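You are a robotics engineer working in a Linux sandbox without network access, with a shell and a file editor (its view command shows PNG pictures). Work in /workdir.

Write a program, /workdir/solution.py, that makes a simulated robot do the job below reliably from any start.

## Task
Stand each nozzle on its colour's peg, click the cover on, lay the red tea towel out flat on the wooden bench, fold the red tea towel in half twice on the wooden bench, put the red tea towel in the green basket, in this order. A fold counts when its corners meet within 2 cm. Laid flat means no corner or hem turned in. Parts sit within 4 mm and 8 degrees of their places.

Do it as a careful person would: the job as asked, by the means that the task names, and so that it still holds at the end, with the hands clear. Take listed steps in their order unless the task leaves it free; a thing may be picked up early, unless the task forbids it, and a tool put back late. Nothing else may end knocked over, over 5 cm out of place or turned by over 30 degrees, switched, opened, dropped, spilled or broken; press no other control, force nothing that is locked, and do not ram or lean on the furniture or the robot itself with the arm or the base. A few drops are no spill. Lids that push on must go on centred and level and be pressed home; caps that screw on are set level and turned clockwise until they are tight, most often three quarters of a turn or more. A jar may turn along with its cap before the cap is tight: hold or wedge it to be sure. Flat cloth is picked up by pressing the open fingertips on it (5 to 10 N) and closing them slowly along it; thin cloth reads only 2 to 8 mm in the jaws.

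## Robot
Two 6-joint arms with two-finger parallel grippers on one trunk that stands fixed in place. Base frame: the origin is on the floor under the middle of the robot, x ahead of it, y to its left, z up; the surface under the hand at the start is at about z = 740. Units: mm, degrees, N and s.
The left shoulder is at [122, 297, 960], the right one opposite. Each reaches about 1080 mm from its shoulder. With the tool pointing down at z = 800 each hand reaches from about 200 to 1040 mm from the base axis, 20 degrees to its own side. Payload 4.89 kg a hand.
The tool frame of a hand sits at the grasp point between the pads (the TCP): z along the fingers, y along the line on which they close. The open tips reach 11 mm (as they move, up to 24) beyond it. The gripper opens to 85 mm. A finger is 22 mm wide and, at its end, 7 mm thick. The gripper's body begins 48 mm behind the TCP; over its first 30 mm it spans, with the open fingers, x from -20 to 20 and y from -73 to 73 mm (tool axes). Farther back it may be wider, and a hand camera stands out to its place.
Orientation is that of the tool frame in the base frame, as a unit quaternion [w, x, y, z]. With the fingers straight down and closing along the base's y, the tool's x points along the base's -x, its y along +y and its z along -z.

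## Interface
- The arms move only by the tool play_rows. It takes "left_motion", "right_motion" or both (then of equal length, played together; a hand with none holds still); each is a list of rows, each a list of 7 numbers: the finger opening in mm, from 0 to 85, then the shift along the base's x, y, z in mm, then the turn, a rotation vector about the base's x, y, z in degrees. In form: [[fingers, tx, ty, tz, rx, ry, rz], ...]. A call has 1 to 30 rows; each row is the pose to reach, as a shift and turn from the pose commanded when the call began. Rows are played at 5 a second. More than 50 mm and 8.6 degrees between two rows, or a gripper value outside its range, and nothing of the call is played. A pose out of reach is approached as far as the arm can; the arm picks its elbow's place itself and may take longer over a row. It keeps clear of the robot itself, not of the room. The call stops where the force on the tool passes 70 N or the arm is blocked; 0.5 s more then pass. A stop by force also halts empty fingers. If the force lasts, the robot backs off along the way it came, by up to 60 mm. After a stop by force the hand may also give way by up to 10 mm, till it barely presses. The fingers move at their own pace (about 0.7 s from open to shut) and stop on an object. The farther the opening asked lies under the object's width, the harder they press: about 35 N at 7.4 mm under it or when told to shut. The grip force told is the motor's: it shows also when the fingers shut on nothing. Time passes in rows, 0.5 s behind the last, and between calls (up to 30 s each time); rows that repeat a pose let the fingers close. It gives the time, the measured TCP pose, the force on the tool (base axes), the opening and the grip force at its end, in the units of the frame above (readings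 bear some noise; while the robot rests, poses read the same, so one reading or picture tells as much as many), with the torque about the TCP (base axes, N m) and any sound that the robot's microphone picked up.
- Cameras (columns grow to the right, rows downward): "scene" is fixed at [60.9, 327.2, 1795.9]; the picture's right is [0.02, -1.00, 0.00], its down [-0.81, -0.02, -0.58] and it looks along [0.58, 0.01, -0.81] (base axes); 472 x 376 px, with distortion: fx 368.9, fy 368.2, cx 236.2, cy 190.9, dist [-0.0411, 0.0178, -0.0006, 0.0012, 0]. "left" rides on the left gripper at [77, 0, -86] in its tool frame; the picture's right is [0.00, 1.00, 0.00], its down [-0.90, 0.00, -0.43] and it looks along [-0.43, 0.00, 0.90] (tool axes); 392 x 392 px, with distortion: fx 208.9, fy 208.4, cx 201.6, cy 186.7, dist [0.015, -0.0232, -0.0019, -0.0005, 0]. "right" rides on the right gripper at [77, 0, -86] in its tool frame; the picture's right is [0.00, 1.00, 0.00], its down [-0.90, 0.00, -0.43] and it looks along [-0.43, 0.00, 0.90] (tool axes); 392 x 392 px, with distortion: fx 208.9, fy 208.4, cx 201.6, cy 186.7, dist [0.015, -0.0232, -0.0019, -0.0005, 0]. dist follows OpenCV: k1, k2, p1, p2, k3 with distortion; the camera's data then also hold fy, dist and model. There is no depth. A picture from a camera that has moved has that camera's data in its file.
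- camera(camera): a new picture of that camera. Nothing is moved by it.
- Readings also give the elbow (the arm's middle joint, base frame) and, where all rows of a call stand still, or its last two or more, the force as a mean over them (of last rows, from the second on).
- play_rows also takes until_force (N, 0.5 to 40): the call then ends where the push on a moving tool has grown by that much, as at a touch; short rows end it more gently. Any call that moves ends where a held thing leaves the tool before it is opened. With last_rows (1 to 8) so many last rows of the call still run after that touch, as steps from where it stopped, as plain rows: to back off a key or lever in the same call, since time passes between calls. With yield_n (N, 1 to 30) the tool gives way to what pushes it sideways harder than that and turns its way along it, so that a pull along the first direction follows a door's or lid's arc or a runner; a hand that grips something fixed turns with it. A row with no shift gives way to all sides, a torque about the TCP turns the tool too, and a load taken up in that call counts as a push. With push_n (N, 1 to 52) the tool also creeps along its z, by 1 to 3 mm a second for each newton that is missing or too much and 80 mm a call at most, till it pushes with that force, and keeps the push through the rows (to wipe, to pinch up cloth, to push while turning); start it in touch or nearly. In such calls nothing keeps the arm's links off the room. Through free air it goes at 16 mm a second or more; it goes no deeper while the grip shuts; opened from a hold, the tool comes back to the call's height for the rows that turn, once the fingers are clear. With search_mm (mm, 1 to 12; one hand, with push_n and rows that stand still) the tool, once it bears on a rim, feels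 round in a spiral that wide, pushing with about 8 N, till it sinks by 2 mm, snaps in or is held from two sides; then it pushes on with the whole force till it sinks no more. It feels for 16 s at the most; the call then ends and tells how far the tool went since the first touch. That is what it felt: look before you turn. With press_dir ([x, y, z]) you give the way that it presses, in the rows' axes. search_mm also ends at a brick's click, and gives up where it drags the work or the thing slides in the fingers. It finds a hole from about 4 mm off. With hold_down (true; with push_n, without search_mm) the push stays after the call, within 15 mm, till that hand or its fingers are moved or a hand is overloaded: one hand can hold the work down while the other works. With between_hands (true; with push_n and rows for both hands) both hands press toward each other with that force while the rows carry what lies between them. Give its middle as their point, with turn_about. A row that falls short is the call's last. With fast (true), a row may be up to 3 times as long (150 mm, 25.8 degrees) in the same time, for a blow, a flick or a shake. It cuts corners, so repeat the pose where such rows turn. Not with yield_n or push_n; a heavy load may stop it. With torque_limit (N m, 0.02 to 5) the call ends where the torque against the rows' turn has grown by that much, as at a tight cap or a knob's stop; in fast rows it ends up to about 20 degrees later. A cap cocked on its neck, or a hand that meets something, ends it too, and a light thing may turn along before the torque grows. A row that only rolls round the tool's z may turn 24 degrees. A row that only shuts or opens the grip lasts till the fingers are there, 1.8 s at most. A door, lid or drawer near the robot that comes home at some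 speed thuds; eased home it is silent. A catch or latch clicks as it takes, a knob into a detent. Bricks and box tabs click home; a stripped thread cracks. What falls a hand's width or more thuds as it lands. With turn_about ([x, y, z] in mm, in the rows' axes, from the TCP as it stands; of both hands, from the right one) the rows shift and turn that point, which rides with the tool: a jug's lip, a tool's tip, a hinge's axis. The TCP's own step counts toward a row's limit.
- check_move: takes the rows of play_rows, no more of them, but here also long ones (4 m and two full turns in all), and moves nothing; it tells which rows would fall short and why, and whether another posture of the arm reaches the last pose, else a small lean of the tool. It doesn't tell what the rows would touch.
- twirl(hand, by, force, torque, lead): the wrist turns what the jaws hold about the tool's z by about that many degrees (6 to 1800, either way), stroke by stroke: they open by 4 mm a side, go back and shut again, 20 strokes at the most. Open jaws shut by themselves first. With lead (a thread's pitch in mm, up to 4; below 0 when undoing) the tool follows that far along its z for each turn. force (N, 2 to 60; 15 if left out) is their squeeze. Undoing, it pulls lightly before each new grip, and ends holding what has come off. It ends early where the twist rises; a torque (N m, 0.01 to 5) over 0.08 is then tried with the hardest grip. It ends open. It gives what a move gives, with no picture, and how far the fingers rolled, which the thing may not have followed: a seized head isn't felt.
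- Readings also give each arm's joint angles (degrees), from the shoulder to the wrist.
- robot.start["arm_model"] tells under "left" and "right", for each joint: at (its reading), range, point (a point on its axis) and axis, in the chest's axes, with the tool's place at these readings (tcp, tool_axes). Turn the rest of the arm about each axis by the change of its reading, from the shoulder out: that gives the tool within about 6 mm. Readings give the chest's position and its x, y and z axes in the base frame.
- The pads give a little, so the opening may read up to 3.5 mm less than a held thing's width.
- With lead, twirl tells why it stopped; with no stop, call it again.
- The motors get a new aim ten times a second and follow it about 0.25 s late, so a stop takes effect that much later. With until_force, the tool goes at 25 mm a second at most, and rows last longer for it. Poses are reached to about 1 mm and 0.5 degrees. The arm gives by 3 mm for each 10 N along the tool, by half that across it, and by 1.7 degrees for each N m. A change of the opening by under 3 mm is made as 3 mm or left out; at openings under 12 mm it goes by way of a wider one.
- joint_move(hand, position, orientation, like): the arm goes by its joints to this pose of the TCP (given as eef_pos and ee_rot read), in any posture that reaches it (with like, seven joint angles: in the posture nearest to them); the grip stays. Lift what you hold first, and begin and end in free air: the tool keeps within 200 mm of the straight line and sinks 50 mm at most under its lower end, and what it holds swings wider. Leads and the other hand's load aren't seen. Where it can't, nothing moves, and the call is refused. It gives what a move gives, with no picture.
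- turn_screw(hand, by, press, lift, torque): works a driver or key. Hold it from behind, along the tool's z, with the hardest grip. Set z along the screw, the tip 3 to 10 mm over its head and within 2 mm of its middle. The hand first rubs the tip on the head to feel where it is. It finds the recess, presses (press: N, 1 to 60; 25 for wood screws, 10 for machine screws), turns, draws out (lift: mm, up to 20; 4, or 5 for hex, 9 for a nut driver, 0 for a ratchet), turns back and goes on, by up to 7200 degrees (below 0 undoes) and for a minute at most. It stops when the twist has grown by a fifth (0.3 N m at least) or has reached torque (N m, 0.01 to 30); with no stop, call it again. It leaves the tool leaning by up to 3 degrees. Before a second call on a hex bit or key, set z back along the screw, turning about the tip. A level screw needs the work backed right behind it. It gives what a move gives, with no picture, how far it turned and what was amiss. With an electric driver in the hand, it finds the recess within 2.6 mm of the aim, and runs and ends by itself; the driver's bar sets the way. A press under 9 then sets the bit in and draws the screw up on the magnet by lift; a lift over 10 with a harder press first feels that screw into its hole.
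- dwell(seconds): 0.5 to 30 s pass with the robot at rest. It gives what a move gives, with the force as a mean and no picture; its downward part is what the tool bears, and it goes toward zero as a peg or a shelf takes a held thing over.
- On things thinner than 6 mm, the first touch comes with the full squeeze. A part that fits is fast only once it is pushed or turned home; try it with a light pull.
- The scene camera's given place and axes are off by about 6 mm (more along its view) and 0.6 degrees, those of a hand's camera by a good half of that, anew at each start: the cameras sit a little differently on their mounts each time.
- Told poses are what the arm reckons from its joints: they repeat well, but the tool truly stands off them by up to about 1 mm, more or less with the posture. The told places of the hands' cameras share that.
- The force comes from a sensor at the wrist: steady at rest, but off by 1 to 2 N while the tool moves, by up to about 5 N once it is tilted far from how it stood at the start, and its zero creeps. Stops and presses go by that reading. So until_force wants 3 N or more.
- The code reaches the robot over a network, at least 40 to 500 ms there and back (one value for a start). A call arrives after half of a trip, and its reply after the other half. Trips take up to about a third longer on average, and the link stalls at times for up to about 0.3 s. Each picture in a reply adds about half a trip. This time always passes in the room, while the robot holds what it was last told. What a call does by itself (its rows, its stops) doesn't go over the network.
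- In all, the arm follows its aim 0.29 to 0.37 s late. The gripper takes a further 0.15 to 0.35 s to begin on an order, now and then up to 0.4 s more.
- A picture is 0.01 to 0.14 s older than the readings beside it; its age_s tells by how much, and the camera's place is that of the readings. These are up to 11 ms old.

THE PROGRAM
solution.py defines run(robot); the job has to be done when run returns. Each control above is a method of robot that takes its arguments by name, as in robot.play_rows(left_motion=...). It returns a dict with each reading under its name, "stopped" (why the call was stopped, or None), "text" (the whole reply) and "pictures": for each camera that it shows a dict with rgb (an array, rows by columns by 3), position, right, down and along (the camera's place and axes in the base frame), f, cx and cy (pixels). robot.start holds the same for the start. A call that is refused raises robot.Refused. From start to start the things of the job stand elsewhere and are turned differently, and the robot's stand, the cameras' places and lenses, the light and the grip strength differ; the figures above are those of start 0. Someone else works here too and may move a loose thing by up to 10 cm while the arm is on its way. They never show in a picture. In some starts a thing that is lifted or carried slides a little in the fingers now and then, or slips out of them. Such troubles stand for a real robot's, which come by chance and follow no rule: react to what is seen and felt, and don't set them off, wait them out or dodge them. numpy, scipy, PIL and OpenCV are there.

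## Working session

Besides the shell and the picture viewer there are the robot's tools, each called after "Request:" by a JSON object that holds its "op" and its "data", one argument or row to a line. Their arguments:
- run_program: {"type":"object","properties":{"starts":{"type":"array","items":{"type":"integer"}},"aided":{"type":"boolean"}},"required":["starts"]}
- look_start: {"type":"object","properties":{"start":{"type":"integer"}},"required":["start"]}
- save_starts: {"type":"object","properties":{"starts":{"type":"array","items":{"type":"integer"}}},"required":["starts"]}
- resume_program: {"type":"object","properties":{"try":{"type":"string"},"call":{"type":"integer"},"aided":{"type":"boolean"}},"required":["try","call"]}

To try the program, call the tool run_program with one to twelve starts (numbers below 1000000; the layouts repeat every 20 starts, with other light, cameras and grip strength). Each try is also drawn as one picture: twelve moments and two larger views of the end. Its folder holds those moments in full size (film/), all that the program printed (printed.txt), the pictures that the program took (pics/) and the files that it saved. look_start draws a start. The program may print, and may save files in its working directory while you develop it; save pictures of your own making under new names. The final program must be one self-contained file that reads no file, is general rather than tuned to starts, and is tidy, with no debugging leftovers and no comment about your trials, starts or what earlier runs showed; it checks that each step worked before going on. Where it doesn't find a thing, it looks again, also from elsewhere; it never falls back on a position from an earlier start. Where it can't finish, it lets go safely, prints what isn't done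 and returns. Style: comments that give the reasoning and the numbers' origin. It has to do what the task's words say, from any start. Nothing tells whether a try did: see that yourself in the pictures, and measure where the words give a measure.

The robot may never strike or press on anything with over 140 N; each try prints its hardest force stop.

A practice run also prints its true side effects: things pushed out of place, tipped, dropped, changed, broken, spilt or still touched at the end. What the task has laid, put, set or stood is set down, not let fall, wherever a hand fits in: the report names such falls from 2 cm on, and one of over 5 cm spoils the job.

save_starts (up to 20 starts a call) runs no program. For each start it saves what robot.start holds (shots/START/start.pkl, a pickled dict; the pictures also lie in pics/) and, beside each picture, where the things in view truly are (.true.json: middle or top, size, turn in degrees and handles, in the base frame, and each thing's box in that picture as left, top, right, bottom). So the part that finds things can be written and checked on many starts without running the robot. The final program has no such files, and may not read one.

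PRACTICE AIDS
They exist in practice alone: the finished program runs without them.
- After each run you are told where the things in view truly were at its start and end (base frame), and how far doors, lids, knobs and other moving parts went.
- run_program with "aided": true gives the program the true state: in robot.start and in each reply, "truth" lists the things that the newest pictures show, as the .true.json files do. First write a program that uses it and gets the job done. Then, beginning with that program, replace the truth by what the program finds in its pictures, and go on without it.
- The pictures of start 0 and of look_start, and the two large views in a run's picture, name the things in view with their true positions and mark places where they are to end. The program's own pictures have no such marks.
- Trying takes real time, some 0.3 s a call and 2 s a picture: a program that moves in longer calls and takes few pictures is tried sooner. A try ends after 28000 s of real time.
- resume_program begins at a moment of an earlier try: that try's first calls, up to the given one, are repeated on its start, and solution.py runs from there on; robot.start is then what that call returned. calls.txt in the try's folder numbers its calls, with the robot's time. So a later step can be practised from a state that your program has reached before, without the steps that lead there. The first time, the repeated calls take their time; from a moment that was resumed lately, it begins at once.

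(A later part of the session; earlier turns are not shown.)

```bash
cd /workdir && cat src/p4_fold.py
```

```text
# ------------------------------------------------------------------------------------------------------ folding
#
# One hand cannot hold a whole hem straight, but it can hold half of one.  So the front hem is doubled first; hung from
# there the towel falls into its first fold, and the same hold then carries that end over for the second.

HOLD = 49.0       # a doubled hem is held this far from its corners: farther and they splay, nearer and the crease flops
STRIP, PACK = np.array([WIDTH / 2, LENGTH]), np.array([WIDTH / 2, LENGTH / 2])


def fold_path(start, goal, top, end):
    """Spots, heights and shares of the way for carrying an edge over: up a quarter ellipse and straight down.

    A rounder descent would peel up too much cloth, and the slack would spring forward when it is let go.
    """
    shares = np.linspace(0, 1, 13)[1:]
    ahead = np.where(shares < 0.5, (1 - np.cos(np.pi * shares)) / 2, shares)
    heights = np.where(shares < 0.5, top * np.sin(np.pi * shares), np.interp(shares, [0.5, 1], [top, end]))
    return list(zip(start + np.outer(ahead, goal - start), heights, shares))


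def hanging_tilt(size):
    """Cloth held off its middle hangs with its centre under the fingers, turned by this angle."""
    return heading([size[1] / 2 - OVERHANG, size[0] / 2 - HOLD])


def front_corners(towel):
    """The flat towel's front corners, told from its sides and rear hem, since they sag where they overhang."""
    sides = [towel.side(sign, 40, 160) for sign in (-1, 1)]
    fronts = towel.corners[:1:-1, 1] - (LENGTH + 1) * towel.lengthwise[1]
    return np.array([foot + inward * front / inward[1] for (foot, inward), front in zip(sides, fronts)])


def far_corner_out(bench, towel):
    """Slide the towel until its far front corner stands out over the edge.  Returns the front corners.

    The near corner is kept 8 mm behind, which is as far as turning the other one over will drag it.
    """
    for _ in range(7):
        front, rear = front_corners(towel), towel.corners[2:]
        slant, lag = 8 - (front[0, 1] - front[1, 1]), front[1, 1] + P.get('far', 17)
        trace("front", front.ravel())
        if abs(slant) > 6:
            shift = np.array([1.2 * slant, max(6, 4 - lag)])
            bench.draw_side(rear, rear + shift + np.outer([-1, 1], [0, slant / 2]))
        elif lag < -2.5:
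            bench.draw_side(rear, rear + [0, 8 - lag])
        elif lag > 2.5:
            bench.draw_side(front, front - [0, lag + 2])
        else:
            break
        towel = bench.towel()
    return front_corners(towel)


def corner_below(bench):
    """The near front corner and the direction of the side that leaves it, while the hand hovers beside it."""
    towel = Towel(Plan(bench.arm.look(), bench.zone))
    foot, inward = towel.side(-1, 12, 90)
    across, reach = (towel.outline - foot) @ -left_of(inward), (towel.outline - foot) @ inward
    return foot + inward * np.median(reach[(abs(across - 14) < 8) & (reach < 40)]), inward


def turn_corner_over(bench, front):
    """Take the far front corner and turn it over, like a page, onto the near one."""
    arm, tips = bench.arm, bench.tips
    skew = bench.easy_skew(front[0, 0], 4)
    start = bench.take_hem(front[1, 0] - 20, roll=-180)
    if start is None:
        return False
    mirrored = (start - front[1]) * [-1, 1]
    # The turn drags the near corner some 18 mm ahead of it and 8 mm outward, so the hand stops short and looks.
    hover = front[0] + mirrored + P.get('hover', [2, 2])
    held = arm.go(*[tips(spot, height, np.interp(share, [0.7, 1], [LEVEL, 45]), skew * share, roll=-180 * (1 - share))
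                    for spot, height, share in fold_path(start, hover, P.get('top', 95), 35)], step=25, rest=2)
    corner, inward = corner_below(bench)
    first, goal = hover, corner + mirrored + P.get('shift', [1, 0])
    held &= arm.go(tips(hover, 22, LEVEL, skew), tips(goal, 14, LEVEL, skew), step=10)
    trace("turned", skew, mirrored, corner, inward * 57.3, goal - first, held, arm.gap)
    if P.get('peek'): snap('turned'); spread_now(bench.zone, 'held')
    bench.let_go(16)
    return held


def doubled_hem(bench):
    """Slide the half-turned towel until its hem stands out as it should.  Returns the place to hold and its direction.

    The front corners droop, so they are told from the near side and the rear hem, which still lie flat.
    """
    for count in range(5):
        towel = bench.towel()
        foot, inward = towel.side(-1, 90, 370)
        sideward = -left_of(inward)
        across, reach = (towel.outline - foot) @ sideward, (towel.outline - foot) @ inward
        rear = foot + inward * (np.median(reach[(abs(across - 40) < 25) & (reach > 300)]) - 1.5)
        hold = rear - LENGTH * inward + (across[reach < 40].min() + 1 + HOLD) * sideward
        # The side is bowed a little, so it leans 3 degrees when the hem is square.
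        lag, turn = hold[1] + OVERHANG, 87 - heading(inward)
        trace("cone", rear, inward * 57.3, hold, across[reach < 40].min())
        if count == 4 or -3.5 < lag < 3 and abs(turn) < 2.5:
            break
        if lag >= 3 and abs(turn) < 2.5:
            spot = hold + 50 * inward + 10 * sideward
            bench.slide(spot, spot - (lag + 3) * inward, sideward, gap=50)
        else:
            spot = rear - 70 * inward + 60 * sideward
            goal = hold + (spot - hold) @ direction(np.array([turn, turn + 90])) + [0, max(2 - lag, 0)]
            bench.slide(spot, goal, sideward, turn, gap=50)
    return hold, direction(heading(inward) + 3)


def hang_and_draw_in(bench, start, skew, askew, end):
    """Let the towel hang from the doubled hem, then draw it in over the edge, which sweeps both layers straight."""
    tips, lane, tilt = bench.tips, end[0], hanging_tilt(STRIP)
    # The hand stays flatter than the rising cloth, or the upper corner would be pulled back over the fingers.
    lift = [tips(start + [0, 8], 30, LEVEL, 0, skew), tips(start + [0, 33], 100, LEVEL, 0, askew)]
    lift += [tips((lane, inward), height, pitch, 0, askew)
             for inward, height, pitch in [(60, 280, 30), (40, LENGTH + 24, 55), (-50, LENGTH + 24, 90)]]
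    draw = [tips((lane, inward), 40, 90, 0, askew) for inward in (-50, 20)]
    draw += [tips((lane, inward), height, 90, tilt) for inward, height in [(100, 30), (end[1] - 30, 30), (end[1], 12)]]
    held = bench.arm.go(*lift, step=25, rest=3)
    rel(bench, 'hang')
    held = held and bench.arm.go(*draw, step=20, rest=5)
    rel(bench, 'drawn')
    return held


def carry_over(bench, start, depth):
    """Carry the strip's held end in an arch onto its free end, which the camera measures from the top."""
    arm, tilt = bench.arm, hanging_tilt(STRIP)
    goal = start - (LENGTH - 2 * depth) * direction(90 - tilt)
    rise = fold_path(start, goal, 165, 0)[:6]
    held = arm.go(*[bench.tips(spot, 12 + height, 90, tilt) for spot, height, _ in rise], step=25, rest=2)
    strip = Towel(Plan(arm.look(), bench.zone))
    foot, inward = strip.side(-1, 45, 150)
    lying = strip.outline[strip.outline[:, 1] < 100]
    across, reach = (lying - foot) @ -left_of(inward), (lying - foot) @ inward
    width, end = np.median(across[across > 100]), np.median(reach[(abs(across - HOLD) < 25) & (reach < 80)])
    trace("free end", foot, inward * 57.3, width, end)
    # The bend behind the fingers gives up 14 mm when it is let go.
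    goal = foot + inward * (end + depth + P.get('db', 5)) - left_of(inward) * (width / 2 - 70 + HOLD + P.get('da', 0))
    fall = fold_path(start, goal + 15 * inward, 177, 22)[6:] + [(goal, 17, 1)]
    held &= arm.go(*[bench.tips(spot, height, np.interp(share, [0.5, 0.95], [90, 25]), 90 - heading(inward))
                     for spot, height, share in fall], step=25, rest=2)
    trace("goal", goal); rel(bench, 'down')
    bench.let_go(12)
    return held


def fold_twice(bench, towel):
    front = far_corner_out(bench, bench.draw_in(towel, 0))
    if not turn_corner_over(bench, front):
        raise Failed("page turn")
    hold, inward = doubled_hem(bench)
    along, square = hold[0] - hold[1] * inward[0], 90 - heading(inward)
    skew = bench.easy_skew(along, square)
    start = bench.take_hem(along, skew)
    if start is None:
        raise Failed("hem")
    depth = start[1] - hold[1]
    trace("hem skew", skew, square, depth)
    end = np.array([bench.zone.tray + 125, LENGTH - depth + 5])
    hang_and_draw_in(bench, start, skew, skew - square, end)
    carry_over(bench, end, depth)
    return bench.towel()


# ------------------------------------------------------------------------------------------------------- basket

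def into_basket(bench, front, basket):
    """Take the folded towel by its open end and lay it along the basket, far end first."""
    arm, tilt = bench.arm, hanging_tilt(PACK)
    # Turned 6 degrees and set 10 mm toward the robot it still lies on the floor, and asks less of the arm's reach.
    lengthwise = direction(heading(basket.lengthwise) - P.get('yaw', 4))
    centre, yaw = basket.centre - 8 * basket.crosswise, 90 - heading(lengthwise) + tilt

    def route(skew):
        return [bench.tips(centre + ahead * direction(90 - yaw), height, pitch, yaw, skew - tilt) for ahead, height, pitch in
                [(90, 290, 30), (105, 245, 30), (90, 205, 30), (50, 165, 30), (-65, 60, 50), (-88, 30, 55)]]

    skew = next((skew for skew in range(0, 30, 5) if all(arm.reaches(*pose) for pose in route(skew))), 30)
    skew = bench.easy_skew(front[0, 0] + HOLD, skew)
    start = bench.take_hem(front[0, 0] + HOLD, skew)
    lift = [bench.tips(start + [0, inward], height, pitch, tilt, skew - tilt)
            for inward, height, pitch in [(15, 55, 45), (120, 210, 50), (160, 290, 45)]]
    held = arm.go(*lift, *route(skew)[:2], step=25, rest=5)
    scene_shot(bench.zone, "over", basket.centre)
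    held = held and arm.go(*route(skew)[2:], step=15)
    trace("laid", skew, held, arm.gap, arm.force, arm.position - route(skew)[-1][0], arm.reply["left_joint angles"])
    scene_shot(bench.zone, "down", basket.centre)
    arm.grip(16)
    back = arm.commanded - 45 * arm.axes[:, 2]
    arm.go((back, None), (back + 120 * UP, None), step=15, rest=0)
```

```bash
cd /workdir && cat src/p2_see.py && cat dev/hook.py dev/mk.sh dev/t2.py dev/g5.py dev/rs.py dev/q.py
```

```text
# ------------------------------------------------------------------------------------ seeing bench and towel

# Sizes measured in pictures: the flat towel, and the rim of the basket with its height.
WIDTH, LENGTH = 292.0, 431.0
BASKET_SIZE, BASKET_HEIGHT = np.array([241.0, 308.0]), 38.0
CLOTH = BENCH + 2.0
OVERVIEW = BENCH + 365.0       # from here the camera sees 130 mm behind it, 400 mm to each side and far ahead

# The corners of a rectangle in the zone's axes: front near, front far, rear far, rear near.
CORNERS = np.array([(-1.0, -1.0), (1.0, -1.0), (1.0, 1.0), (-1.0, 1.0)])


def disc(radius):
    return cv2.getStructuringElement(cv2.MORPH_ELLIPSE, (2 * radius + 1, 2 * radius + 1))


def opened(mask, radius):
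    return cv2.morphologyEx(mask.astype(np.uint8), cv2.MORPH_OPEN, disc(radius)) > 0


def closed(mask, radius):
    return cv2.morphologyEx(mask.astype(np.uint8), cv2.MORPH_CLOSE, disc(radius)) > 0


def grown(mask, radius):
    return cv2.dilate(mask.astype(np.uint8), disc(radius)) > 0


def largest_patch(mask):
    labels, count = ndimage.label(mask)
    return ndimage.binary_fill_holes(labels == 1 + np.argmax(np.bincount(labels.ravel())[1:])) if count else mask


class Zone:
    """Axes on the bench.  The first runs along the front edge, away from the robot; the second leads inward."""

    FIRST, SHAPE = np.array([-330, -120]), (900, 720)      # the part that plans show, at 1 mm a pixel
    LOOKOUT = np.array([-90.0, 215.0])                     # where the camera stands to see all of the flat towel

    def __init__(self, origin, inward, tray=-300.0):
        self.origin, self.inward, self.along = np.asarray(origin, float), inward, inward + 90
        self.tray = tray                                   # how far along the edge the tray reaches
        self.axes = direction(np.array([self.along, self.inward]))
        self.grid = self.to_base(self.FIRST + np.moveaxis(np.indices(self.SHAPE), 0, -1))

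    @classmethod
    def seen_from(cls, xy, yaw):
        """Stand-in axes for a camera at xy with this heading, while the bench's edge is not known."""
        return cls(xy - cls.LOOKOUT @ direction(np.array([yaw, yaw - 90])), yaw - 90)

    def to_base(self, local):
        return self.origin + np.asarray(local, float) @ self.axes

    def to_local(self, xy):
        return (np.asarray(xy, float)[..., :2] - self.origin) @ self.axes.T

    def points(self, mask):
        return np.argwhere(mask) + self.FIRST.astype(float)

    def pick(self, image, local, order=1):
        """Values of a plan's image at points of the zone."""
        where = np.moveaxis(np.atleast_2d(local) - self.FIRST, -1, 0)
        return ndimage.map_coordinates(image, where, order=order).reshape(np.shape(local)[:-1])


class Plan:
    """A view redrawn from above and sorted by colour ratios, which shade does not change.

    Against the wood, log(red / green) is 0.7 higher on the towel's checks and 0.5 lower on the basket, and
    log(green / blue) is some 0.2 lower all over the towel and on the floor.
    """

    def __init__(self, view, zone, z=CLOTH):
        self.view, self.zone = view, zone
        self.rgb = view.sample(view.rgb, at(zone.grid, z))
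        self.seen = ~grown(~self.rgb.any(axis=2), 4)
        self.light = np.log(cv2.GaussianBlur(self.rgb.astype(np.float32), (0, 0), 1.3) + 6)
        red, yellow = self.light[..., 0] - self.light[..., 1], self.light[..., 1] - self.light[..., 2]
        red -= np.median(red[self.seen])
        yellow -= np.percentile(yellow[self.seen & (np.abs(red) < 0.15)], 75)
        # Bench and floor, without what is coloured and without the black fingers.
        green = self.light[..., 1]
        self.plain = self.seen & ~grown((np.abs(red) > 0.25) | (green < np.median(green[self.seen]) - 0.7), 8)
        self.green = largest_patch(opened(self.seen & (red < -0.3), 3))
        # The pink stripes count only next to the checks, and a blurred edge only up to half its height.
        pink = red - yellow
        checks = largest_patch(closed(opened(self.seen & (pink > 0.5) & (red > 0.2), 1), 11))
        stripes = (red > 0.07) & (pink > 0.26) & (pink > 0.5 * cv2.dilate(pink, disc(3))) & grown(checks, 18)
        self.cloth = largest_patch(closed(checks | opened(stripes, 1), 9))


def box_round(points):
    """Centre, lengthwise direction (leading inward), length and width of the least rectangle round points."""
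    centre, (first, second), angle = cv2.minAreaRect(np.asarray(points, np.float32))
    lengthwise = direction(angle if first > second else angle + 90)
    return np.array(centre), lengthwise * (1 if lengthwise[1] > 0 else -1), max(first, second), min(first, second)


class Towel:
    """The towel's outline in the zone's axes."""

    def __init__(self, plan):
        self.plan, self.zone = plan, plan.zone
        self.share = plan.cloth.sum() / (WIDTH * LENGTH)
        if self.share < 0.08:
            raise Failed("the towel was not found")
        self.depth = cv2.distanceTransform(plan.cloth.astype(np.uint8), cv2.DIST_L2, 5)
        self.outline = self.zone.points(plan.cloth & (self.depth < 1.5))
        self.centre, self.lengthwise, self.length, self.width = box_round(self.outline)
        self.crosswise = -left_of(self.lengthwise)
        self.corners = np.array([self.corner(signs) for signs in CORNERS])

    def inside(self, local):
        """How far points lie inside the outline."""
        return self.zone.pick(self.depth, local, order=0)

    def tip(self, way):
        return self.outline[np.argmax(self.outline @ way)]

    def side(self, sign, start, stop):
        """A line through the near (-1) or far (1) side of the outline between two distances from the edge.

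        Returns the point at which it meets the edge, and its direction, leading inward.
        """
        rows = [row for row in np.arange(int(start), stop, 3) if (self.outline[:, 1] == row).any()]
        if len(rows) < 8:
            raise Failed("the towel does not lie as expected")
        slope, offset = np.polyfit(rows, [sign * (sign * self.outline[self.outline[:, 1] == row, 0]).max() for row in rows], 1)
        return np.array([offset, 0.0]), unit([slope, 1])

    def corner(self, signs):
        """The outermost point toward a corner of the box, without the mask's rounding and the picture's blur."""
        ways = signs[:, None] * np.array([self.crosswise, self.lengthwise])
        reach = self.outline @ ways.T
        near = distance(reach, reach[np.argmax(reach.sum(axis=1))]) < 12
        return (reach[near].max(axis=0) - [0.5, 2]) @ ways


def front_edge(plans, around, case, robot):
    """A point on the bench's edge near `around` and the heading into the bench, both in the base frame.

    Of the lines that part the case from the robot, it is the strongest one that two plans show in the same place.
    Joints and shadows on the floor lie lower, so they shift from one plan to the other.
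    """
    zone = plans[0].zone
    near = plans[0].plain & plans[1].plain & (distance(zone.grid, around) < 330)
    near[1::2] = near[:, 1::2] = False
    first, second = [np.stack(np.gradient(cv2.GaussianBlur(plan.light, (0, 0), 2), axis=(0, 1)), axis=-1)[near] @ zone.axes
                     for plan in plans]
    cells, offsets, best = zone.grid[near] - around, np.arange(-330.0, 331, 2), (0.0, 0.0, 0.0)
    for inward in range(360):
        way = direction(inward)
        parts = ((robot - around) @ way < offsets - 80) & (offsets < (case - around) @ way - 80)
        if parts.any():
            # The edge changes the log of the light by 0.02 to 0.05 a millimetre, the grain by a tenth of that.
            shared = np.minimum((first @ way * (second @ way)).sum(axis=1) / 0.03 ** 2, 1)
            rows = np.round((cells @ way + 330) / 2).astype(int)
            score = parts * np.bincount(rows, shared, 331) / (np.bincount(rows, minlength=331) + 40)
            best = max(best, (score.max(), offsets[np.argmax(score)], inward))
    score, offset, inward = best
    trace("edge", score, offset, inward)
    if score < 0.15:
        raise Failed("the bench's edge was not found")
    return refine_edge(plans[0], around + offset * direction(inward), inward)


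def refine_edge(plan, point, inward):
    """Fit a rough edge to the steepest change of colour, station by station."""
    stations, steps = np.arange(-200.0, 201, 5), np.arange(-14.0, 14.1, 0.5)
    for _ in range(2):
        across, along = direction(inward), direction(inward + 90)
        places = plan.zone.to_local(point + steps[None, :, None] * across + stations[:, None, None] * along)
        change = np.linalg.norm([ndimage.gaussian_filter(plan.zone.pick(channel, places), (1, 3), order=(0, 1))
                                 for channel in np.moveaxis(plan.light, -1, 0)], axis=0)
        free = plan.zone.pick(plan.plain.astype(float), places).min(axis=1) > 0.5
        good = free & (change.max(axis=1) > 0.005)
        if good.sum() < 20:
            raise Failed("the bench's edge was not found")
        found = steps[change.argmax(axis=1)][good]
        shift, slope = least_squares(lambda line: line[0] + line[1] * stations[good] - found, [0, 0], loss="cauchy").x
        point, inward = point + shift * across, inward - np.degrees(np.arctan(slope))
    return point, inward


def tray_side(plan, case):
    """How far along the edge the tray reaches.  The wood's grain runs that way, so only the rim draws a line."""
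    places = np.stack(np.meshgrid(np.arange(case[0], case[0] + 190), case[1] + np.arange(-200.0, 40, 2)), axis=-1)
    slope = np.abs(ndimage.gaussian_filter1d(plan.zone.pick(plan.light[..., 1], places), 1.5, axis=1, order=1))
    free = plan.zone.pick((plan.seen & ~grown(plan.cloth | ~plan.seen, 12)).astype(float), places) > 0.5
    lines = np.flatnonzero(((slope > 0.025) & free).sum(axis=0) > 0.6 * len(places))
    return case[0] + max(lines[-1] if len(lines) else 0, CASE_RADIUS + 10)


class Basket:
    """The basket's rim in the zone's axes, from a view that looks at it along the front edge."""

    def __init__(self, view, zone):
        green = Plan(view, zone, BENCH + BASKET_HEIGHT).green
        if green.sum() < 0.8 * BASKET_SIZE.prod():
            raise Failed("the basket was not found")
        centre, self.lengthwise, length, width = box_round(zone.points(green))
        self.crosswise = -left_of(self.lengthwise)
        self.size = width, length
        # The outside of the near wall widens the green patch, so the far side is the one to go by.
        self.centre = centre + self.crosswise * (width - BASKET_SIZE[0]) / 2
        # Its corners are rounded to 25 mm.
        self.near = self.centre[0] - 25 - (BASKET_SIZE / 2 - 25) @ np.abs([self.crosswise[0], self.lengthwise[0]])


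np.set_printoptions(precision=1, suppress=True, linewidth=200)
import os, sys, pickle
_ARM = []; _N = [0]; _T = {}; _B = {}
def trace(*a):
    def f(x):
        return ('%.2f' % x) if isinstance(x, float) else x
    print('[%.0f]' % (_ARM[0].reply['clock'] if _ARM else 0), *map(f, a), file=open('trace.txt', 'a'))
def start_no():
    return int(os.getcwd().split('start')[-1])
_init = Arm.__init__
def _init2(self, robot, hand):
    _init(self, robot, hand)
    if hand == 'left': _ARM[:] = [self]
Arm.__init__ = _init2
def _look2(self):
    rep = self.robot.camera(camera=self.hand)
    _T.clear(); _T.update({t['name']: t for t in rep.get('truth') or []}); _B.update(_T)
    return View(rep['pictures'][self.hand], self.mount)
Arm.look = _look2
def _dump(view, z, o, tag):
    cv2.imwrite('v%02d.jpg' % _N[0], o)
    pickle.dump(dict(picture=view.picture, mount=_ARM[0].mount, zone=(z.origin, z.inward, z.tray), truth=dict(_T), tag=tag), open('v%02d.pkl' % _N[0], 'wb'))
    _N[0] += 1
_tinit = Towel.__init__
def _tinit2(t, plan):
    _tinit(t, plan); z = plan.zone; tag = sys._getframe(2).f_code.co_name[:9]
    o = plan.rgb[:, :, ::-1].copy(); o[plan.cloth & (t.depth < 1.5)] = (0, 255, 0)
    px = lambda q: (int(q[1] - z.FIRST[1]), int(q[0] - z.FIRST[0]))
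    txt = '%s %.2f' % (tag, t.share); w = _T.get('red tea towel')
    if w:
        c = z.to_local(w['own_corners'])
        for i, q in enumerate(c):
            cv2.circle(o, px(q), 4, (255, 0, 0), -1); cv2.putText(o, str(i), px(q + [-6, 4]), 0, 0.9, (255, 0, 0), 2)
        txt += ' T%.2f z%d' % (w['lies_open'], w['top_z'] - 740)
        trace('TOWEL', _N[0], tag, c.round().astype(int).tolist(), [int(q[2] - 740) for q in w['own_corners']], w['lies_open'], int(w['top_z'] - 740), 'seen %.3f %.0f %.0f' % (t.share, t.length, t.width), t.corners.round().astype(int).tolist())
    else:
        trace('TOWEL', _N[0], tag, 'seen %.3f %.0f %.0f' % (t.share, t.length, t.width), t.corners.round().astype(int).tolist())
    o = o[80:620, 20:660].copy(); cv2.putText(o, txt, (28, 525), 0, 1.1, (0, 255, 255), 2)
    _dump(plan.view, z, o, tag)
Towel.__init__ = _tinit2
_binit = Basket.__init__
def _binit2(b, view, z):
    pickle.dump(dict(picture=view.picture, mount=_ARM[0].mount, zone=(z.origin, z.inward, z.tray), truth=dict(_T)), open('b%03d.pkl' % _ARM[0].reply['clock'], 'wb'))
    _binit(b, view, z); w = _T.get('towel basket'); be = _B.get('wooden bench')
    trace('BASKET', b.centre, np.array(b.size), w and b.centre - z.to_local(w['top']), w and wrap(heading(b.lengthwise @ z.axes) - w['yaw'] - 90, 180), 'zone', be and (z.origin - be['top'][:2]) @ direction(np.array([45., -45.])).T, wrap(z.inward), z.tray)
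Basket.__init__ = _binit2
def snap(tag, rgb=None):
    "a hand picture into the v series"
    v = _ARM[0].look(); o = cv2.resize(v.rgb[30:361, :, ::-1], (640, 540), interpolation=cv2.INTER_CUBIC)
    cv2.putText(o, tag, (28, 525), 0, 1.1, (0, 255, 255), 2); cv2.imwrite('v%02d.jpg' % _N[0], o)
    pickle.dump(dict(picture=v.picture, mount=_ARM[0].mount, truth=dict(_T), tag=tag), open('v%02d.pkl' % _N[0], 'wb')); _N[0] += 1
    return v
def scene_shot(zone, tag, local=(0, 200)):
    rep = _ARM[0].robot.camera(camera='scene'); p = rep['pictures']['scene']; T = {t['name']: t for t in rep.get('truth') or []}
    w = T.get('red tea towel')
    if w: trace('SCENE', tag, np.c_[zone.to_local(w['own_corners']), np.array(w['own_corners'])[:, 2] - 740].round().astype(int).tolist())
    v = View(p, np.zeros(6)); u, w = v.pixels(at(zone.to_base(local), 780)).astype(int)
    o = cv2.resize(p['rgb'][max(w - 72, 0):w + 72, max(u - 85, 0):u + 85, ::-1], (640, 540), interpolation=cv2.INTER_CUBIC)
    cv2.putText(o, tag, (28, 525), 0, 1.1, (0, 255, 255), 2)
    cv2.imwrite('v%02d.jpg' % _N[0], o); _N[0] += 1
P = {}
def spread_now(z, tag, origin=0):
    w = _T.get('red tea towel')
    if not w: return
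    c = np.array(w['own_corners'])
    trace('SPREAD', tag, '%.0f %.0f' % (distance(c[:, None, :2], c[:, :2]).max(), distance(c[:, None], c).max()), np.c_[z.to_local(c) - origin, c[:, 2] - 740].round().astype(int).tolist(), w['lies_open'], int(w['top_z'] - 740))
_move = Arm.move
def _move2(self, *w, **k):
    st = _move(self, *w, **k); goal = np.asarray(w[-1][0], float)
    if not k.get('until_force') and not k.get('push_n') and k.get('rest', 1) and (st or distance(self.position, goal) > 8):
        trace('SHORT', sys._getframe(2).f_code.co_name, st, self.position - goal, self.reply[self.hand + '_joint angles'], self.reply['text'][-200:].replace('\n', ' '))
    return st
Arm.move = _move2
def rel(bench, tag):
    "true corners from the fingertips, in the zone's axes"
    arm = bench.arm; T = {t['name']: t for c in ('left',) for t in arm.robot.camera(camera=c).get('truth') or []}
    w = T.get('red tea towel'); tip = arm.position + 24 * arm.axes[:, 2]
    if w:
        c = np.array(w['own_corners']) - tip; trace('REL', tag, np.c_[c[:, :2] @ bench.zone.axes.T, c[:, 2]].round().astype(int).tolist())

cd /workdir; cat src/p*.py dev/hook.py ${1:+dev/$1.py} > solution.py; python3 -m py_compile solution.py
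def finish(bench, towel, pushed=0):
    spread_now(bench.zone, 'folded'); trace('pack', towel.length, towel.width)
    if towel.length > 260 or towel.width > 190: return
    if pushed: bench.shift_basket(bench.basket(), -pushed)
    basket = bench.basket()
    towel, front = bench.overhang(bench.towel(), -50, OVERHANG + 3); spread_now(bench.zone, 'slid')
    into_basket(bench, front, basket)
    basket = bench.basket(); snap('end'); spread_now(bench.zone, 'END', basket.centre)

def run(robot):
    arm = Arm(robot, "left")
    park(Arm(robot, "right"))
    case = find_case(arm); calibrate(arm, case); case = find_case(arm, case.centre)
    bench = Bench(arm, case)
    pushed = bench.make_room()
    towel = lay_flat(bench)
    P.update(peek=1)
    finish(bench, fold_twice(bench, towel), pushed)
def hang_and_draw_in(bench, start, skew, askew, end):
    tips, lane, tilt = bench.tips, end[0], hanging_tilt(STRIP)
    lift = [tips(start + [0, 8], 30, LEVEL, 0, skew), tips(start + [0, 33], 100, LEVEL, 0, askew)]
    lift += [tips((lane, inward), height, pitch, 0, askew)
             for inward, height, pitch in [(60, 280, 30), (40, LENGTH + 24, 55), (-50, LENGTH + 24, 90)]]
    draw = [tips((lane, inward), 40, 90, 0, askew) for inward in (-50, 20)]
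    draw += [tips((lane, inward), height, 90, tilt) for inward, height in [(100, 30), (end[1] - 30, 30), (end[1], 12)]]
    snap('held'); rel(bench, 'held')
    for i, p in enumerate(lift):
        bench.arm.go(p, step=25); snap('lift%d' % i); rel(bench, 'lift%d' % i)
    bench.arm.go(*draw[:2], step=20); snap('low'); rel(bench, 'low')
    bench.arm.go(*draw[2:], step=20, rest=5); snap('drawn'); rel(bench, 'drawn')

def run(robot):
    global HOLD
    bench, v = resumed(robot, '062'); P.update(v); HOLD = P.get('hold', HOLD)
    hold, inward = doubled_hem(bench)
    along, square = hold[0] - hold[1] * inward[0], 90 - heading(inward)
    skew = bench.easy_skew(along, square)
    start = bench.take_hem(along, skew)
    depth = start[1] - hold[1]
    end = np.array([bench.zone.tray + 125, LENGTH - depth + 5])
    hang_and_draw_in(bench, start, skew, skew - square, end)
    carry_over(bench, end, depth)
    towel = bench.towel(); spread_now(bench.zone, 'folded'); trace('pack', towel.length, towel.width)
import glob, json
def resumed(robot, run='030'):
    "a Bench rebuilt from the last plan of an earlier try, and the next variant of the queue"
    arm = Arm(robot, 'left'); fs = sorted(glob.glob('/workdir/runs/%s_start%d/v*.pkl' % (run, start_no())))
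    d = [d for d in (pickle.load(open(f, 'rb')) for f in fs) if 'zone' in d][-1]
    arm.mount = d['mount']; bench = Bench.__new__(Bench); bench.arm = arm; bench.zone = Zone(*d['zone'])
    bench.case = np.array([bench.zone.tray - 85, 277.])
    n = int(os.getcwd().split('/')[-1][:3]); q = json.load(open('/workdir/tmp/queue.json'))
    v = q['v'][(n - q['first']) % len(q['v'])]; trace('VARIANT', v)
    return bench, v
"usage: q.py test 'python list of dicts' : build solution.py and set the queue of variants for the next resumes"
import sys,json,glob,os
n=max(int(os.path.basename(d)[:3]) for d in glob.glob('/workdir/runs/*'))+1
json.dump(dict(first=n,v=eval(sys.argv[2])),open('/workdir/tmp/queue.json','w'))
os.system('cd /workdir; cat src/p*.py dev/hook.py dev/rs.py dev/%s.py > solution.py; python3 -m py_compile solution.py'%sys.argv[1]); print('first',n)
```

View /workdir/start0/pics/000_scene.png

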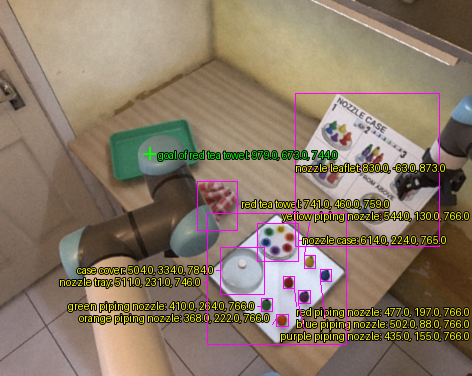

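Request:
{"op": "resume_program", "data": {
  "try": "062_start13",
  "call": 87,
  "aided": true
}}

```text
start 13: the program ran to its end; ended at 263 s after 38 calls; force stops 0; side effects: none; picture: runs/063_start13/film.png
truly, at the start (base frame, mm): red piping nozzle middle [513.0, 303.0, 766.0], turned -135.0 degrees; orange piping nozzle middle [403.0, 328.0, 766.0], turned -135.0 degrees; yellow piping nozzle middle [580.0, 236.0, 766.0], turned -135.0 degrees; green piping nozzle middle [445.0, 371.0, 766.0], turned -135.0 degrees; blue piping nozzle middle [537.0, 194.0, 766.0], turned -135.0 degrees; purple piping nozzle middle [470.0, 261.0, 766.0], turned -135.0 degrees; case cover middle [540.0, 441.0, 784.0], turned -135.0 degrees; red tea towel middle [777.0, 566.0, 759.0], its own corners [[874.0, 567.0, 741.0], [857.0, 493.0, 741.0], [657.0, 608.0, 741.0], [785.0, 712.0, 741.0]], 26% lying open; wooden bench top [925.0, 433.0, 740.0], turned -135.0 degrees; towel basket top [1006.0, 792.0, 744.0], turned -139.0 degrees; nozzle leaflet middle [853.0, 34.0, 873.0], turned -138.0 degrees; nozzle tray middle [547.0, 337.0, 746.0], turned -135.0 degrees; nozzle case middle [650.0, 330.0, 765.0], turned -135.0 degrees
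truly, at the end (base frame, mm): red piping nozzle middle [513.0, 303.0, 766.0], turned -135.0 degrees; orange piping nozzle middle [403.0, 328.0, 766.0], turned -135.0 degrees; yellow piping nozzle middle [580.0, 236.0, 766.0], turned -135.0 degrees; green piping nozzle middle [445.0, 371.0, 766.0], turned -135.0 degrees; blue piping nozzle middle [537.0, 194.0, 766.0], turned -135.0 degrees; purple piping nozzle middle [470.0, 261.0, 766.0], turned -135.0 degrees; case cover middle [540.0, 441.0, 784.0], turned -135.0 degrees; red tea towel middle [674.0, 578.0, 746.0], its own corners [[552.0, 597.0, 741.0], [548.0, 584.0, 741.0], [549.0, 593.0, 746.0], [562.0, 584.0, 762.0]], 26% lying open; wooden bench top [925.0, 433.0, 740.0], turned -135.0 degrees; towel basket top [1006.0, 792.0, 744.0], turned -139.0 degrees; nozzle case middle [650.0, 330.0, 765.0], turned -135.0 degrees
```

Request:
{"op": "resume_program", "data": {
  "try": "062_start16",
  "call": 107,
  "aided": true
}}

```text
start 16: the program ran to its end; ended at 302 s after 38 calls; force stops 0; side effects: none; picture: runs/064_start16/film.png
truly, at the start (base frame, mm): red piping nozzle middle [548.0, 268.0, 766.0], turned -135.0 degrees; orange piping nozzle middle [438.0, 293.0, 766.0], turned -135.0 degrees; yellow piping nozzle middle [615.0, 201.0, 766.0], turned -135.0 degrees; green piping nozzle middle [481.0, 335.0, 766.0], turned -135.0 degrees; blue piping nozzle middle [573.0, 158.0, 766.0], turned -135.0 degrees; purple piping nozzle middle [506.0, 226.0, 766.0], turned -135.0 degrees; case cover middle [575.0, 405.0, 784.0], turned -135.0 degrees; red tea towel middle [812.0, 530.0, 759.0], its own corners [[909.0, 532.0, 741.0], [893.0, 458.0, 741.0],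 [693.0, 573.0, 741.0], [820.0, 677.0, 741.0]], 26% lying open; wooden bench top [960.0, 397.0, 740.0], turned -135.0 degrees; towel basket top [1008.0, 721.0, 744.0], turned -119.0 degrees; nozzle leaflet middle [919.0, 23.0, 873.0], turned -136.0 degrees; nozzle tray middle [582.0, 302.0, 746.0], turned -135.0 degrees
truly, at the end (base frame, mm): red piping nozzle middle [548.0, 268.0, 766.0], turned -135.0 degrees; orange piping nozzle middle [438.0, 293.0, 766.0], turned -135.0 degrees; yellow piping nozzle middle [615.0, 201.0, 766.0], turned -135.0 degrees; green piping nozzle middle [481.0, 335.0, 766.0], turned -135.0 degrees; blue piping nozzle middle [573.0, 158.0, 766.0], turned -135.0 degrees; purple piping nozzle middle [506.0, 226.0, 766.0], turned -135.0 degrees; case cover middle [575.0, 405.0, 784.0], turned -135.0 degrees; red tea towel middle [723.0, 565.0, 745.0], its own corners [[599.0, 591.0, 741.0], [598.0, 584.0, 742.0], [599.0, 584.0, 748.0], [607.0, 588.0, 754.0]], 26% lying open; wooden bench top [960.0, 397.0, 740.0], turned -135.0 degrees; towel basket top [1037.0, 750.0, 744.0], turned -119.0 degrees; nozzle case middle [685.0, 295.0, 765.0], turned -135.0 degrees
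```

```bash
cd /workdir && cat dev/snaps.py dev/vr.sh; grep -h "REL\|SPREAD\|hem\|cone" runs/063_start13/trace.txt runs/064_start16/trace.txt | cut -c1-150; ls runs/063_start13/*.jpg
```

```text
"usage: snaps.py x0 x1 y0 y1 scale percol run/start/view ... : raw picture crops"
import sys,pickle,cv2,numpy as np
x0,x1,y0,y1=map(int,sys.argv[1:5]); s=float(sys.argv[5]); n=int(sys.argv[6]); ims=[]
for it in sys.argv[7:]:
    r,st,v=it.split('/'); d=pickle.load(open(f'/workdir/runs/{r}_start{st}/v{int(v):02d}.pkl','rb'))
    im=cv2.resize(d['picture']['rgb'][y0:y1,x0:x1,::-1],None,fx=s,fy=s,interpolation=cv2.INTER_CUBIC)
    cv2.putText(im,it+' '+d['tag'],(3,14),0,.5,(0,255,255),1); ims.append(im)
while len(ims)%n: ims.append(ims[0]*0)
M=np.vstack([np.hstack(ims[i:i+n]) for i in range(0,len(ims),n)]); cv2.imwrite('/workdir/tmp/a.png',M); print(M.shape)
cd /workdir; for r in "$@"; do grep -hE "VARIANT|cone|hem|REL|SPREAD|pack|free|SHORT" runs/${r}_start*/trace.txt | sed -e 's/^\[[0-9]*\] //' -e 's/, /,/g' | cut -c1-140; done
[199] cone [-162.6  413.5] [ 1.5 57.3] [-122.5  -18.7] 1.50
[216] hem -122.99 3.20 [-4.   1.   5.1]
[216] REL held [[230, 313, -1], [-36, 413, -1], [-40, -7, -16], [-42, -8, 12]]
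[218] REL lift0 [[230, 303, -28], [-36, 403, -28], [-33, -16, -16], [-44, -6, 8]]
[220] REL lift1 [[229, 276, -98], [-36, 378, -98], [-33, -15, -15], [-45, -5, 7]]
[224] REL lift2 [[147, 184, -279], [-131, 194, -279], [-34, -16, -13], [-45, -2, 8]]
[227] REL lift3 [[-56, 59, -420], [-59, 60, -407], [-34, -21, -6], [-44, 1, 7]]
[230] REL lift4 [[-36, 13, -429], [-70, 37, -408], [-34, -21, 6], [-43, 6, 6]]
[236] REL low [[-51, -10, -418], [-83, 12, -398], [-36, -19, 5], [-43, 15, 3]]
[243] REL drawn [[-91, -404, -15], [-103, -396, -14], [-39, -12, 11], [-37, 23, 1]]
[252] REL down [[-42, -14, -16], [-53, -7, -15], [-35, 1, -13], [-43, 0, 10]]
[262] SPREAD folded 16 27 [[-142, 20, 1], [-154, 27, 1], [-147, 21, 6], [-144, 37, 22]] 0.26 28
[242] cone [-157.4  413.1] [ 2.3 57.3] [-124.9  -19.6] -0.17
[257] hem -125.19 2.80 [ 6.  -2.3  5.2]
[257] REL held [[235, 302, 1], [-29, 420, 0], [-49, -11, 9], [-40, -10, 16]]
[259] REL lift0 [[236, 294, -28], [-27, 412, -29], [-50, -7, 7], [-40, -6, 14]]
[261] REL lift1 [[235, 269, -99], [-29, 385, -99], [-51, -7, 7], [-42, -5, 12]]
[265] REL lift2 [[161, 180, -278], [-124, 183, -279], [-50, -2, 13], [-41, -1, 15]]
[268] REL lift3 [[-36, 36, -421], [-48, 40, -417], [-50, 1, 13], [-37, 11, 14]]
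[270] REL lift4 [[-29, 2, -425], [-43, 1, -420], [-48, 13, 10], [-31, 22, 8]]
[277] REL low [[-34, -12, -418], [-47, -4, -411], [-50, 10, 10], [-40, 14, 5]]
[283] REL drawn [[-63, -414, -11], [-69, -410, -11], [-48, 15, 9], [-38, 17, 3]]
[292] REL down [[-43, -19, -16], [-48, -14, -16], [-50, -3, 10], [-40, 0, 14]]
[302] SPREAD folded 10 16 [[-114, 7, 1], [-120, 12, 2], [-119, 12, 8], [-111, 15, 14]] 0.26 27
runs/063_start13/v00.jpg
runs/063_start13/v01.jpg
runs/063_start13/v02.jpg
runs/063_start13/v03.jpg
runs/063_start13/v04.jpg
runs/063_start13/v05.jpg
runs/063_start13/v06.jpg
runs/063_start13/v07.jpg
runs/063_start13/v08.jpg
runs/063_start13/v09.jpg
runs/063_start13/v10.jpg
```

```bash
cd /workdir && python3 dev/snaps.py 60 340 60 340 1.4 4 063/13/1 063/13/3 063/13/6 063/13/8 064/16/1 064/16/3 064/16/6 064/16/8
```

```text
(784, 1568, 3)
```

View /workdir/tmp/a.png

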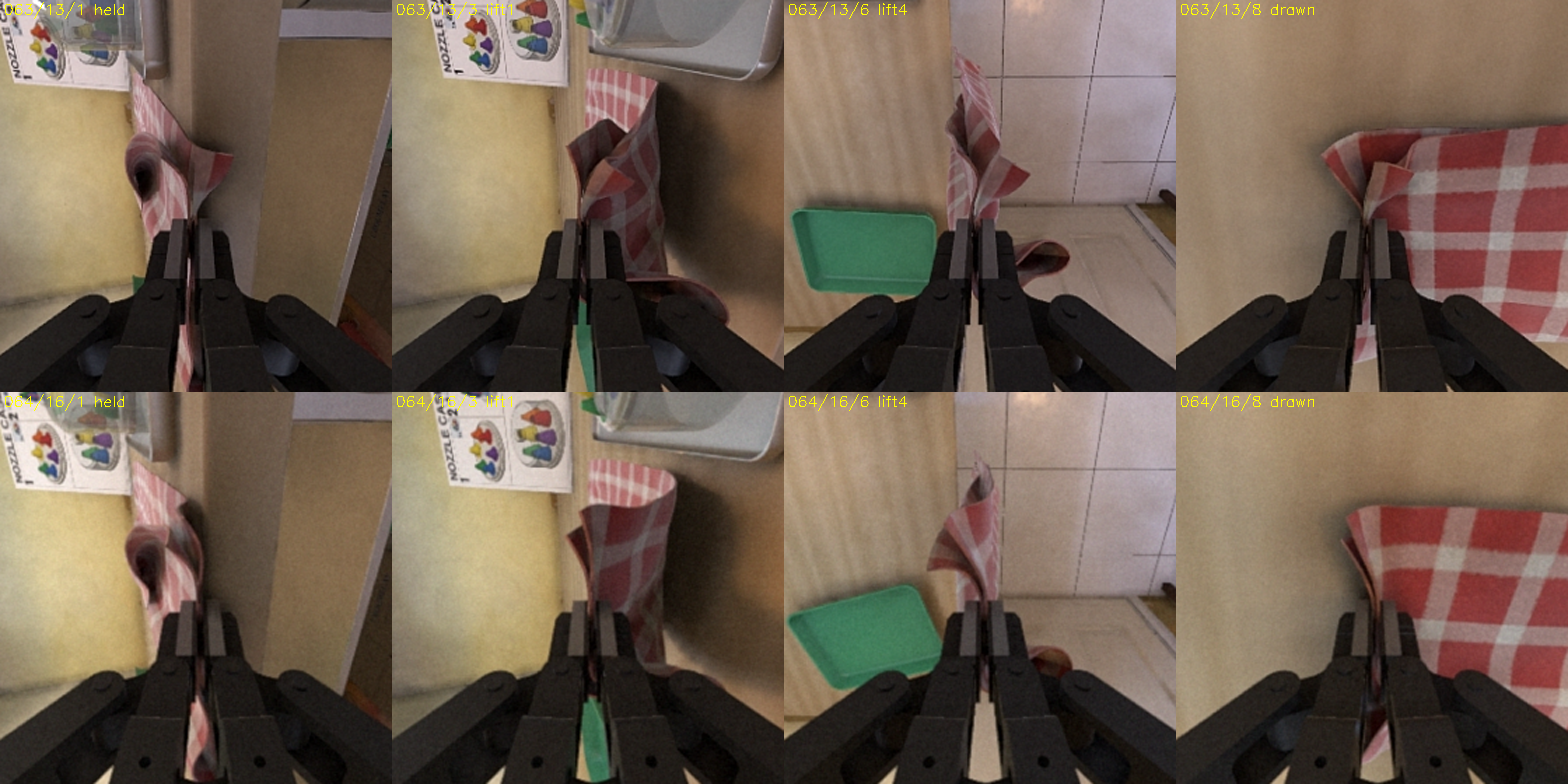

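```bash
cd /workdir && for s in 0 2 13 19; do echo "== $s"; grep -E "TOWEL [0-9]+ (turn_corn|corner_be)|turned|SPREAD|front|cone" runs/062_start$s/trace.txt | sed -e 's/, /,/g' | cut -c1-190; done; cat dev/zoom.py
```

```text
== 0
[135] front [-140.9    8.   149.5   15.2]
[148] front [-144.1   20.6  147.3   15.1]
[160] front [-143.2  -11.5  148.7  -15.9]
[184] TOWEL 9 turn_corn [[159,288],[-102,417],[-167,-11],[-139,-5]] [2,1,-5,46] 0.65 47 seen 0.190 257 157 [[-166,-13],[-80,-23],[-30,213],[-139,205]]
[187] turned 4 [20.  13.9] [-163.8  -13.4] [ 5.3 57.1] [-21.6  -3.9] True 1.80
[187] SPREAD held 434 435 [[152,274,2],[-101,417,1],[-168,-11,-5],[-162,-13,19]] 0.63 33
[198] cone [-112.2  411.4] [ 7.5 56.8] [-116.1  -22.8] 2.76
[208] cone [-142.9  412.5] [ 2.5 57.2] [-110.9  -20.3] 0.60
[268] SPREAD folded 15 21 [[-125,10,1],[-125,14,3],[-125,21,6],[-115,22,15]] 0.26 25
[300] front [-124.5  -23.7   20.5  -25.7] [212.7 216.7]
[300] SPREAD slid 12 25 [[-126,-23,-9],[-126,-22,-2],[-126,-17,4],[-116,-15,13]] 0.26 21
[341] SPREAD END 22 27 [[-38,-139,5],[-40,-132,7],[-39,-124,10],[-30,-119,21]] 0.26 27
== 2
[134] front [-132.    11.1  157.3   20.6]
[146] front [-138.2   24.3  154.4   17. ]
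[158] front [-135.8  -11.8  154.3  -10.1]
[171] front [-139.9   -1.2  150.9   -9. ]
[183] front [-139.7  -10.5  152.8  -17.1]
[205] TOWEL 11 turn_corn [[152,298],[-104,415],[-170,-13],[-140,-1]] [1,1,-8,44] 0.63 45 seen 0.242 261 204 [[-172,-17],[-80,-31],[42,199],[-139,200]]
[209] turned 4 [20.  15.1] [-169.4  -15.6] [ 7.2 56.9] [-30.7  -7.1] True 1.70
[209] SPREAD held 439 439 [[141,272,1],[-103,408,1],[-194,-12,-11],[-169,-11,18]] 0.62 32
[219] cone [-107.3  404.9] [11.6 56.1] [-145.6  -27.3] -0.21
[229] cone [-173.1  413.5] [ 1.6 57.3] [-136.6  -18.6] -1.59
[286] SPREAD folded 46 46 [[-102,2,1],[-146,16,1],[-134,11,5],[-112,21,15]] 0.28 30
[330] front [-133.3  -24.3   31.8  -25.9] [204.2 217.1]
[330] SPREAD slid 45 47 [[-86,-24,-16],[-131,-22,-5],[-119,-25,-3],[-100,-13,11]] 0.29 28
[370] SPREAD END 46 46 [[-18,-129,6],[-64,-127,5],[-52,-124,7],[-36,-105,17]] 0.28 32
== 13
[128] front [-143.6   -0.2  149.6   16.5]
[140] front [-148.2   16.3  145.9    9.4]
[152] front [-148.7  -11.1  146.8  -14.8]
[175] TOWEL 10 turn_corn [[156,287],[-101,413],[-172,-11],[-150,-1]] [1,1,-7,40] 0.63 41 seen 0.209 226 173 [[-174,-14],[-74,-29],[6,176],[-143,206]]
[178] turned 4 [20.  12.8] [-174.8  -12.4] [ 7.  56.9] [-27.1  -3.3] True 1.60
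[178] SPREAD held 430 430 [[142,268,1],[-99,413,1],[-174,-11,-8],[-177,-6,16]] 0.60 31
[188] cone [-105.1  410.1] [10.7 56.3] [-132.2  -23.4] 4.14
[198] cone [-162.8  413.6] [ 1.5 57.3] [-123.   -18.7] 1.32
[256] SPREAD folded 37 37 [[-135,16,1],[-141,24,3],[-119,49,4],[-132,26,24]] 0.26 28
[285] front [-121.   -27.7   26.8  -22.7] [210.2 215.3]
[285] SPREAD slid 30 33 [[-113,-23,-10],[-121,-19,-1],[-104,6,4],[-111,-13,22]] 0.26 28
[325] SPREAD END 36 37 [[-76,-112,5],[-82,-104,6],[-61,-79,8],[-70,-91,26]] 0.27 31
== 19
[117] front [-148.     9.1  140.1   10. ]
[129] front [-152.    18.6  138.6   13.1]
[140] front [-152.9  -11.5  137.2  -16.9]
[163] TOWEL 9 turn_corn [[133,292],[-113,416],[-179,-11],[-153,-6]] [1,1,-8,47] 0.62 48 seen 0.199 234 158 [[-178,-15],[-97,-28],[7,188],[-148,204]]
[166] turned 0 [20.  14.9] [-176.3  -16.9] [ 6.3 57. ] [-24.4  -7.3] True 1.90
[166] SPREAD held 431 432 [[123,272,1],[-113,407,1],[-194,-10,-12],[-178,-19,18]] 0.60 30
[175] cone [-118.   404.3] [10.4 56.3] [-144.5  -29.1] 2.78
[185] cone [-173.9  412.8] [ 0.4 57.3] [-127.2  -18.6] 0.16
[194] cone [-160.9  415.5] [ 2.8 57.2] [-127.9  -17.6] 4.28
[251] SPREAD folded 35 35 [[-107,7,1],[-139,20,1],[-129,12,2],[-116,25,14]] 0.28 25
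[291] front [-131.1  -24.3   34.   -24.1] [204.2 216.3]
[291] SPREAD slid 36 37 [[-95,-27,-13],[-131,-21,-5],[-117,-28,-6],[-105,-15,12]] 0.28 21
[324] SPREAD END 33 35 [[-76,-106,5],[-102,-87,5],[-87,-100,8],[-69,-86,17]] 0.28 25
"usage: zoom.py scale a0 a1 b0 b1 percol run/start/view ... : plan crops at full detail"
import sys,pickle,cv2,numpy as np
sys.path.insert(0,'/workdir/dev')
exec(open('/workdir/src/p0_head.py').read()); trace=lambda *a:None; CASE_RADIUS=70
exec(open('/workdir/src/p2_see.py').read())
s=float(sys.argv[1]); a0,a1,b0,b1,n=map(int,sys.argv[2:7]); ims=[]
for it in sys.argv[7:]:
    r,st,v=it.split('/'); d=pickle.load(open(f'/workdir/runs/{r}_start{st}/v{int(v):02d}.pkl','rb'))
    view=View(d['picture'],d['mount'])
    if 'zone' in d:
        z=Zone(*d['zone']); g=np.stack(np.meshgrid(np.arange(a0,a1,1/s),np.arange(b0,b1,1/s),indexing='ij'),-1)
        w=view.pixels(at(z.to_base(g),CLOTH)).astype(np.float32); im=cv2.remap(view.rgb,w[...,0],w[...,1],cv2.INTER_CUBIC)[:,:,::-1].copy()
        t=d['truth'].get('red tea towel')
        if t:
            for i,q in enumerate(t['own_corners']):
                q=z.to_local(view.on_plane(view.pixels(q),CLOTH)); p=(int((q[1]-b0)*s),int((q[0]-a0)*s)); cv2.circle(im,p,2,(255,0,0),-1); cv2.putText(im,str(i),(p[0]+3,p[1]),0,.5,(255,0,0),1)
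    else:
        im=cv2.resize(view.rgb[:,:,::-1],(int((b1-b0)*s),int((a1-a0)*s)),interpolation=cv2.INTER_CUBIC)
    im=cv2.resize(im,(int((b1-b0)*s),int((a1-a0)*s)))
    cv2.putText(im,it+' '+d['tag'],(3,14),0,.5,(0,255,255),1); ims.append(im)
while len(ims)%n: ims.append(ims[0]*0)
M=np.vstack([np.hstack(ims[i:i+n]) for i in range(0,len(ims),n)]); cv2.imwrite('/workdir/tmp/a.png',M); print(M.shape)
```

```bash
cd /workdir && ls runs/062_start2/*.jpg | wc -l; python3 dev/snaps.py 0 392 0 392 1.0 4 062/2/11 062/2/12 062/2/13 062/2/14 062/13/10 062/13/11 062/13/12 062/13/13
```

```text
23
(784, 1568, 3)
```

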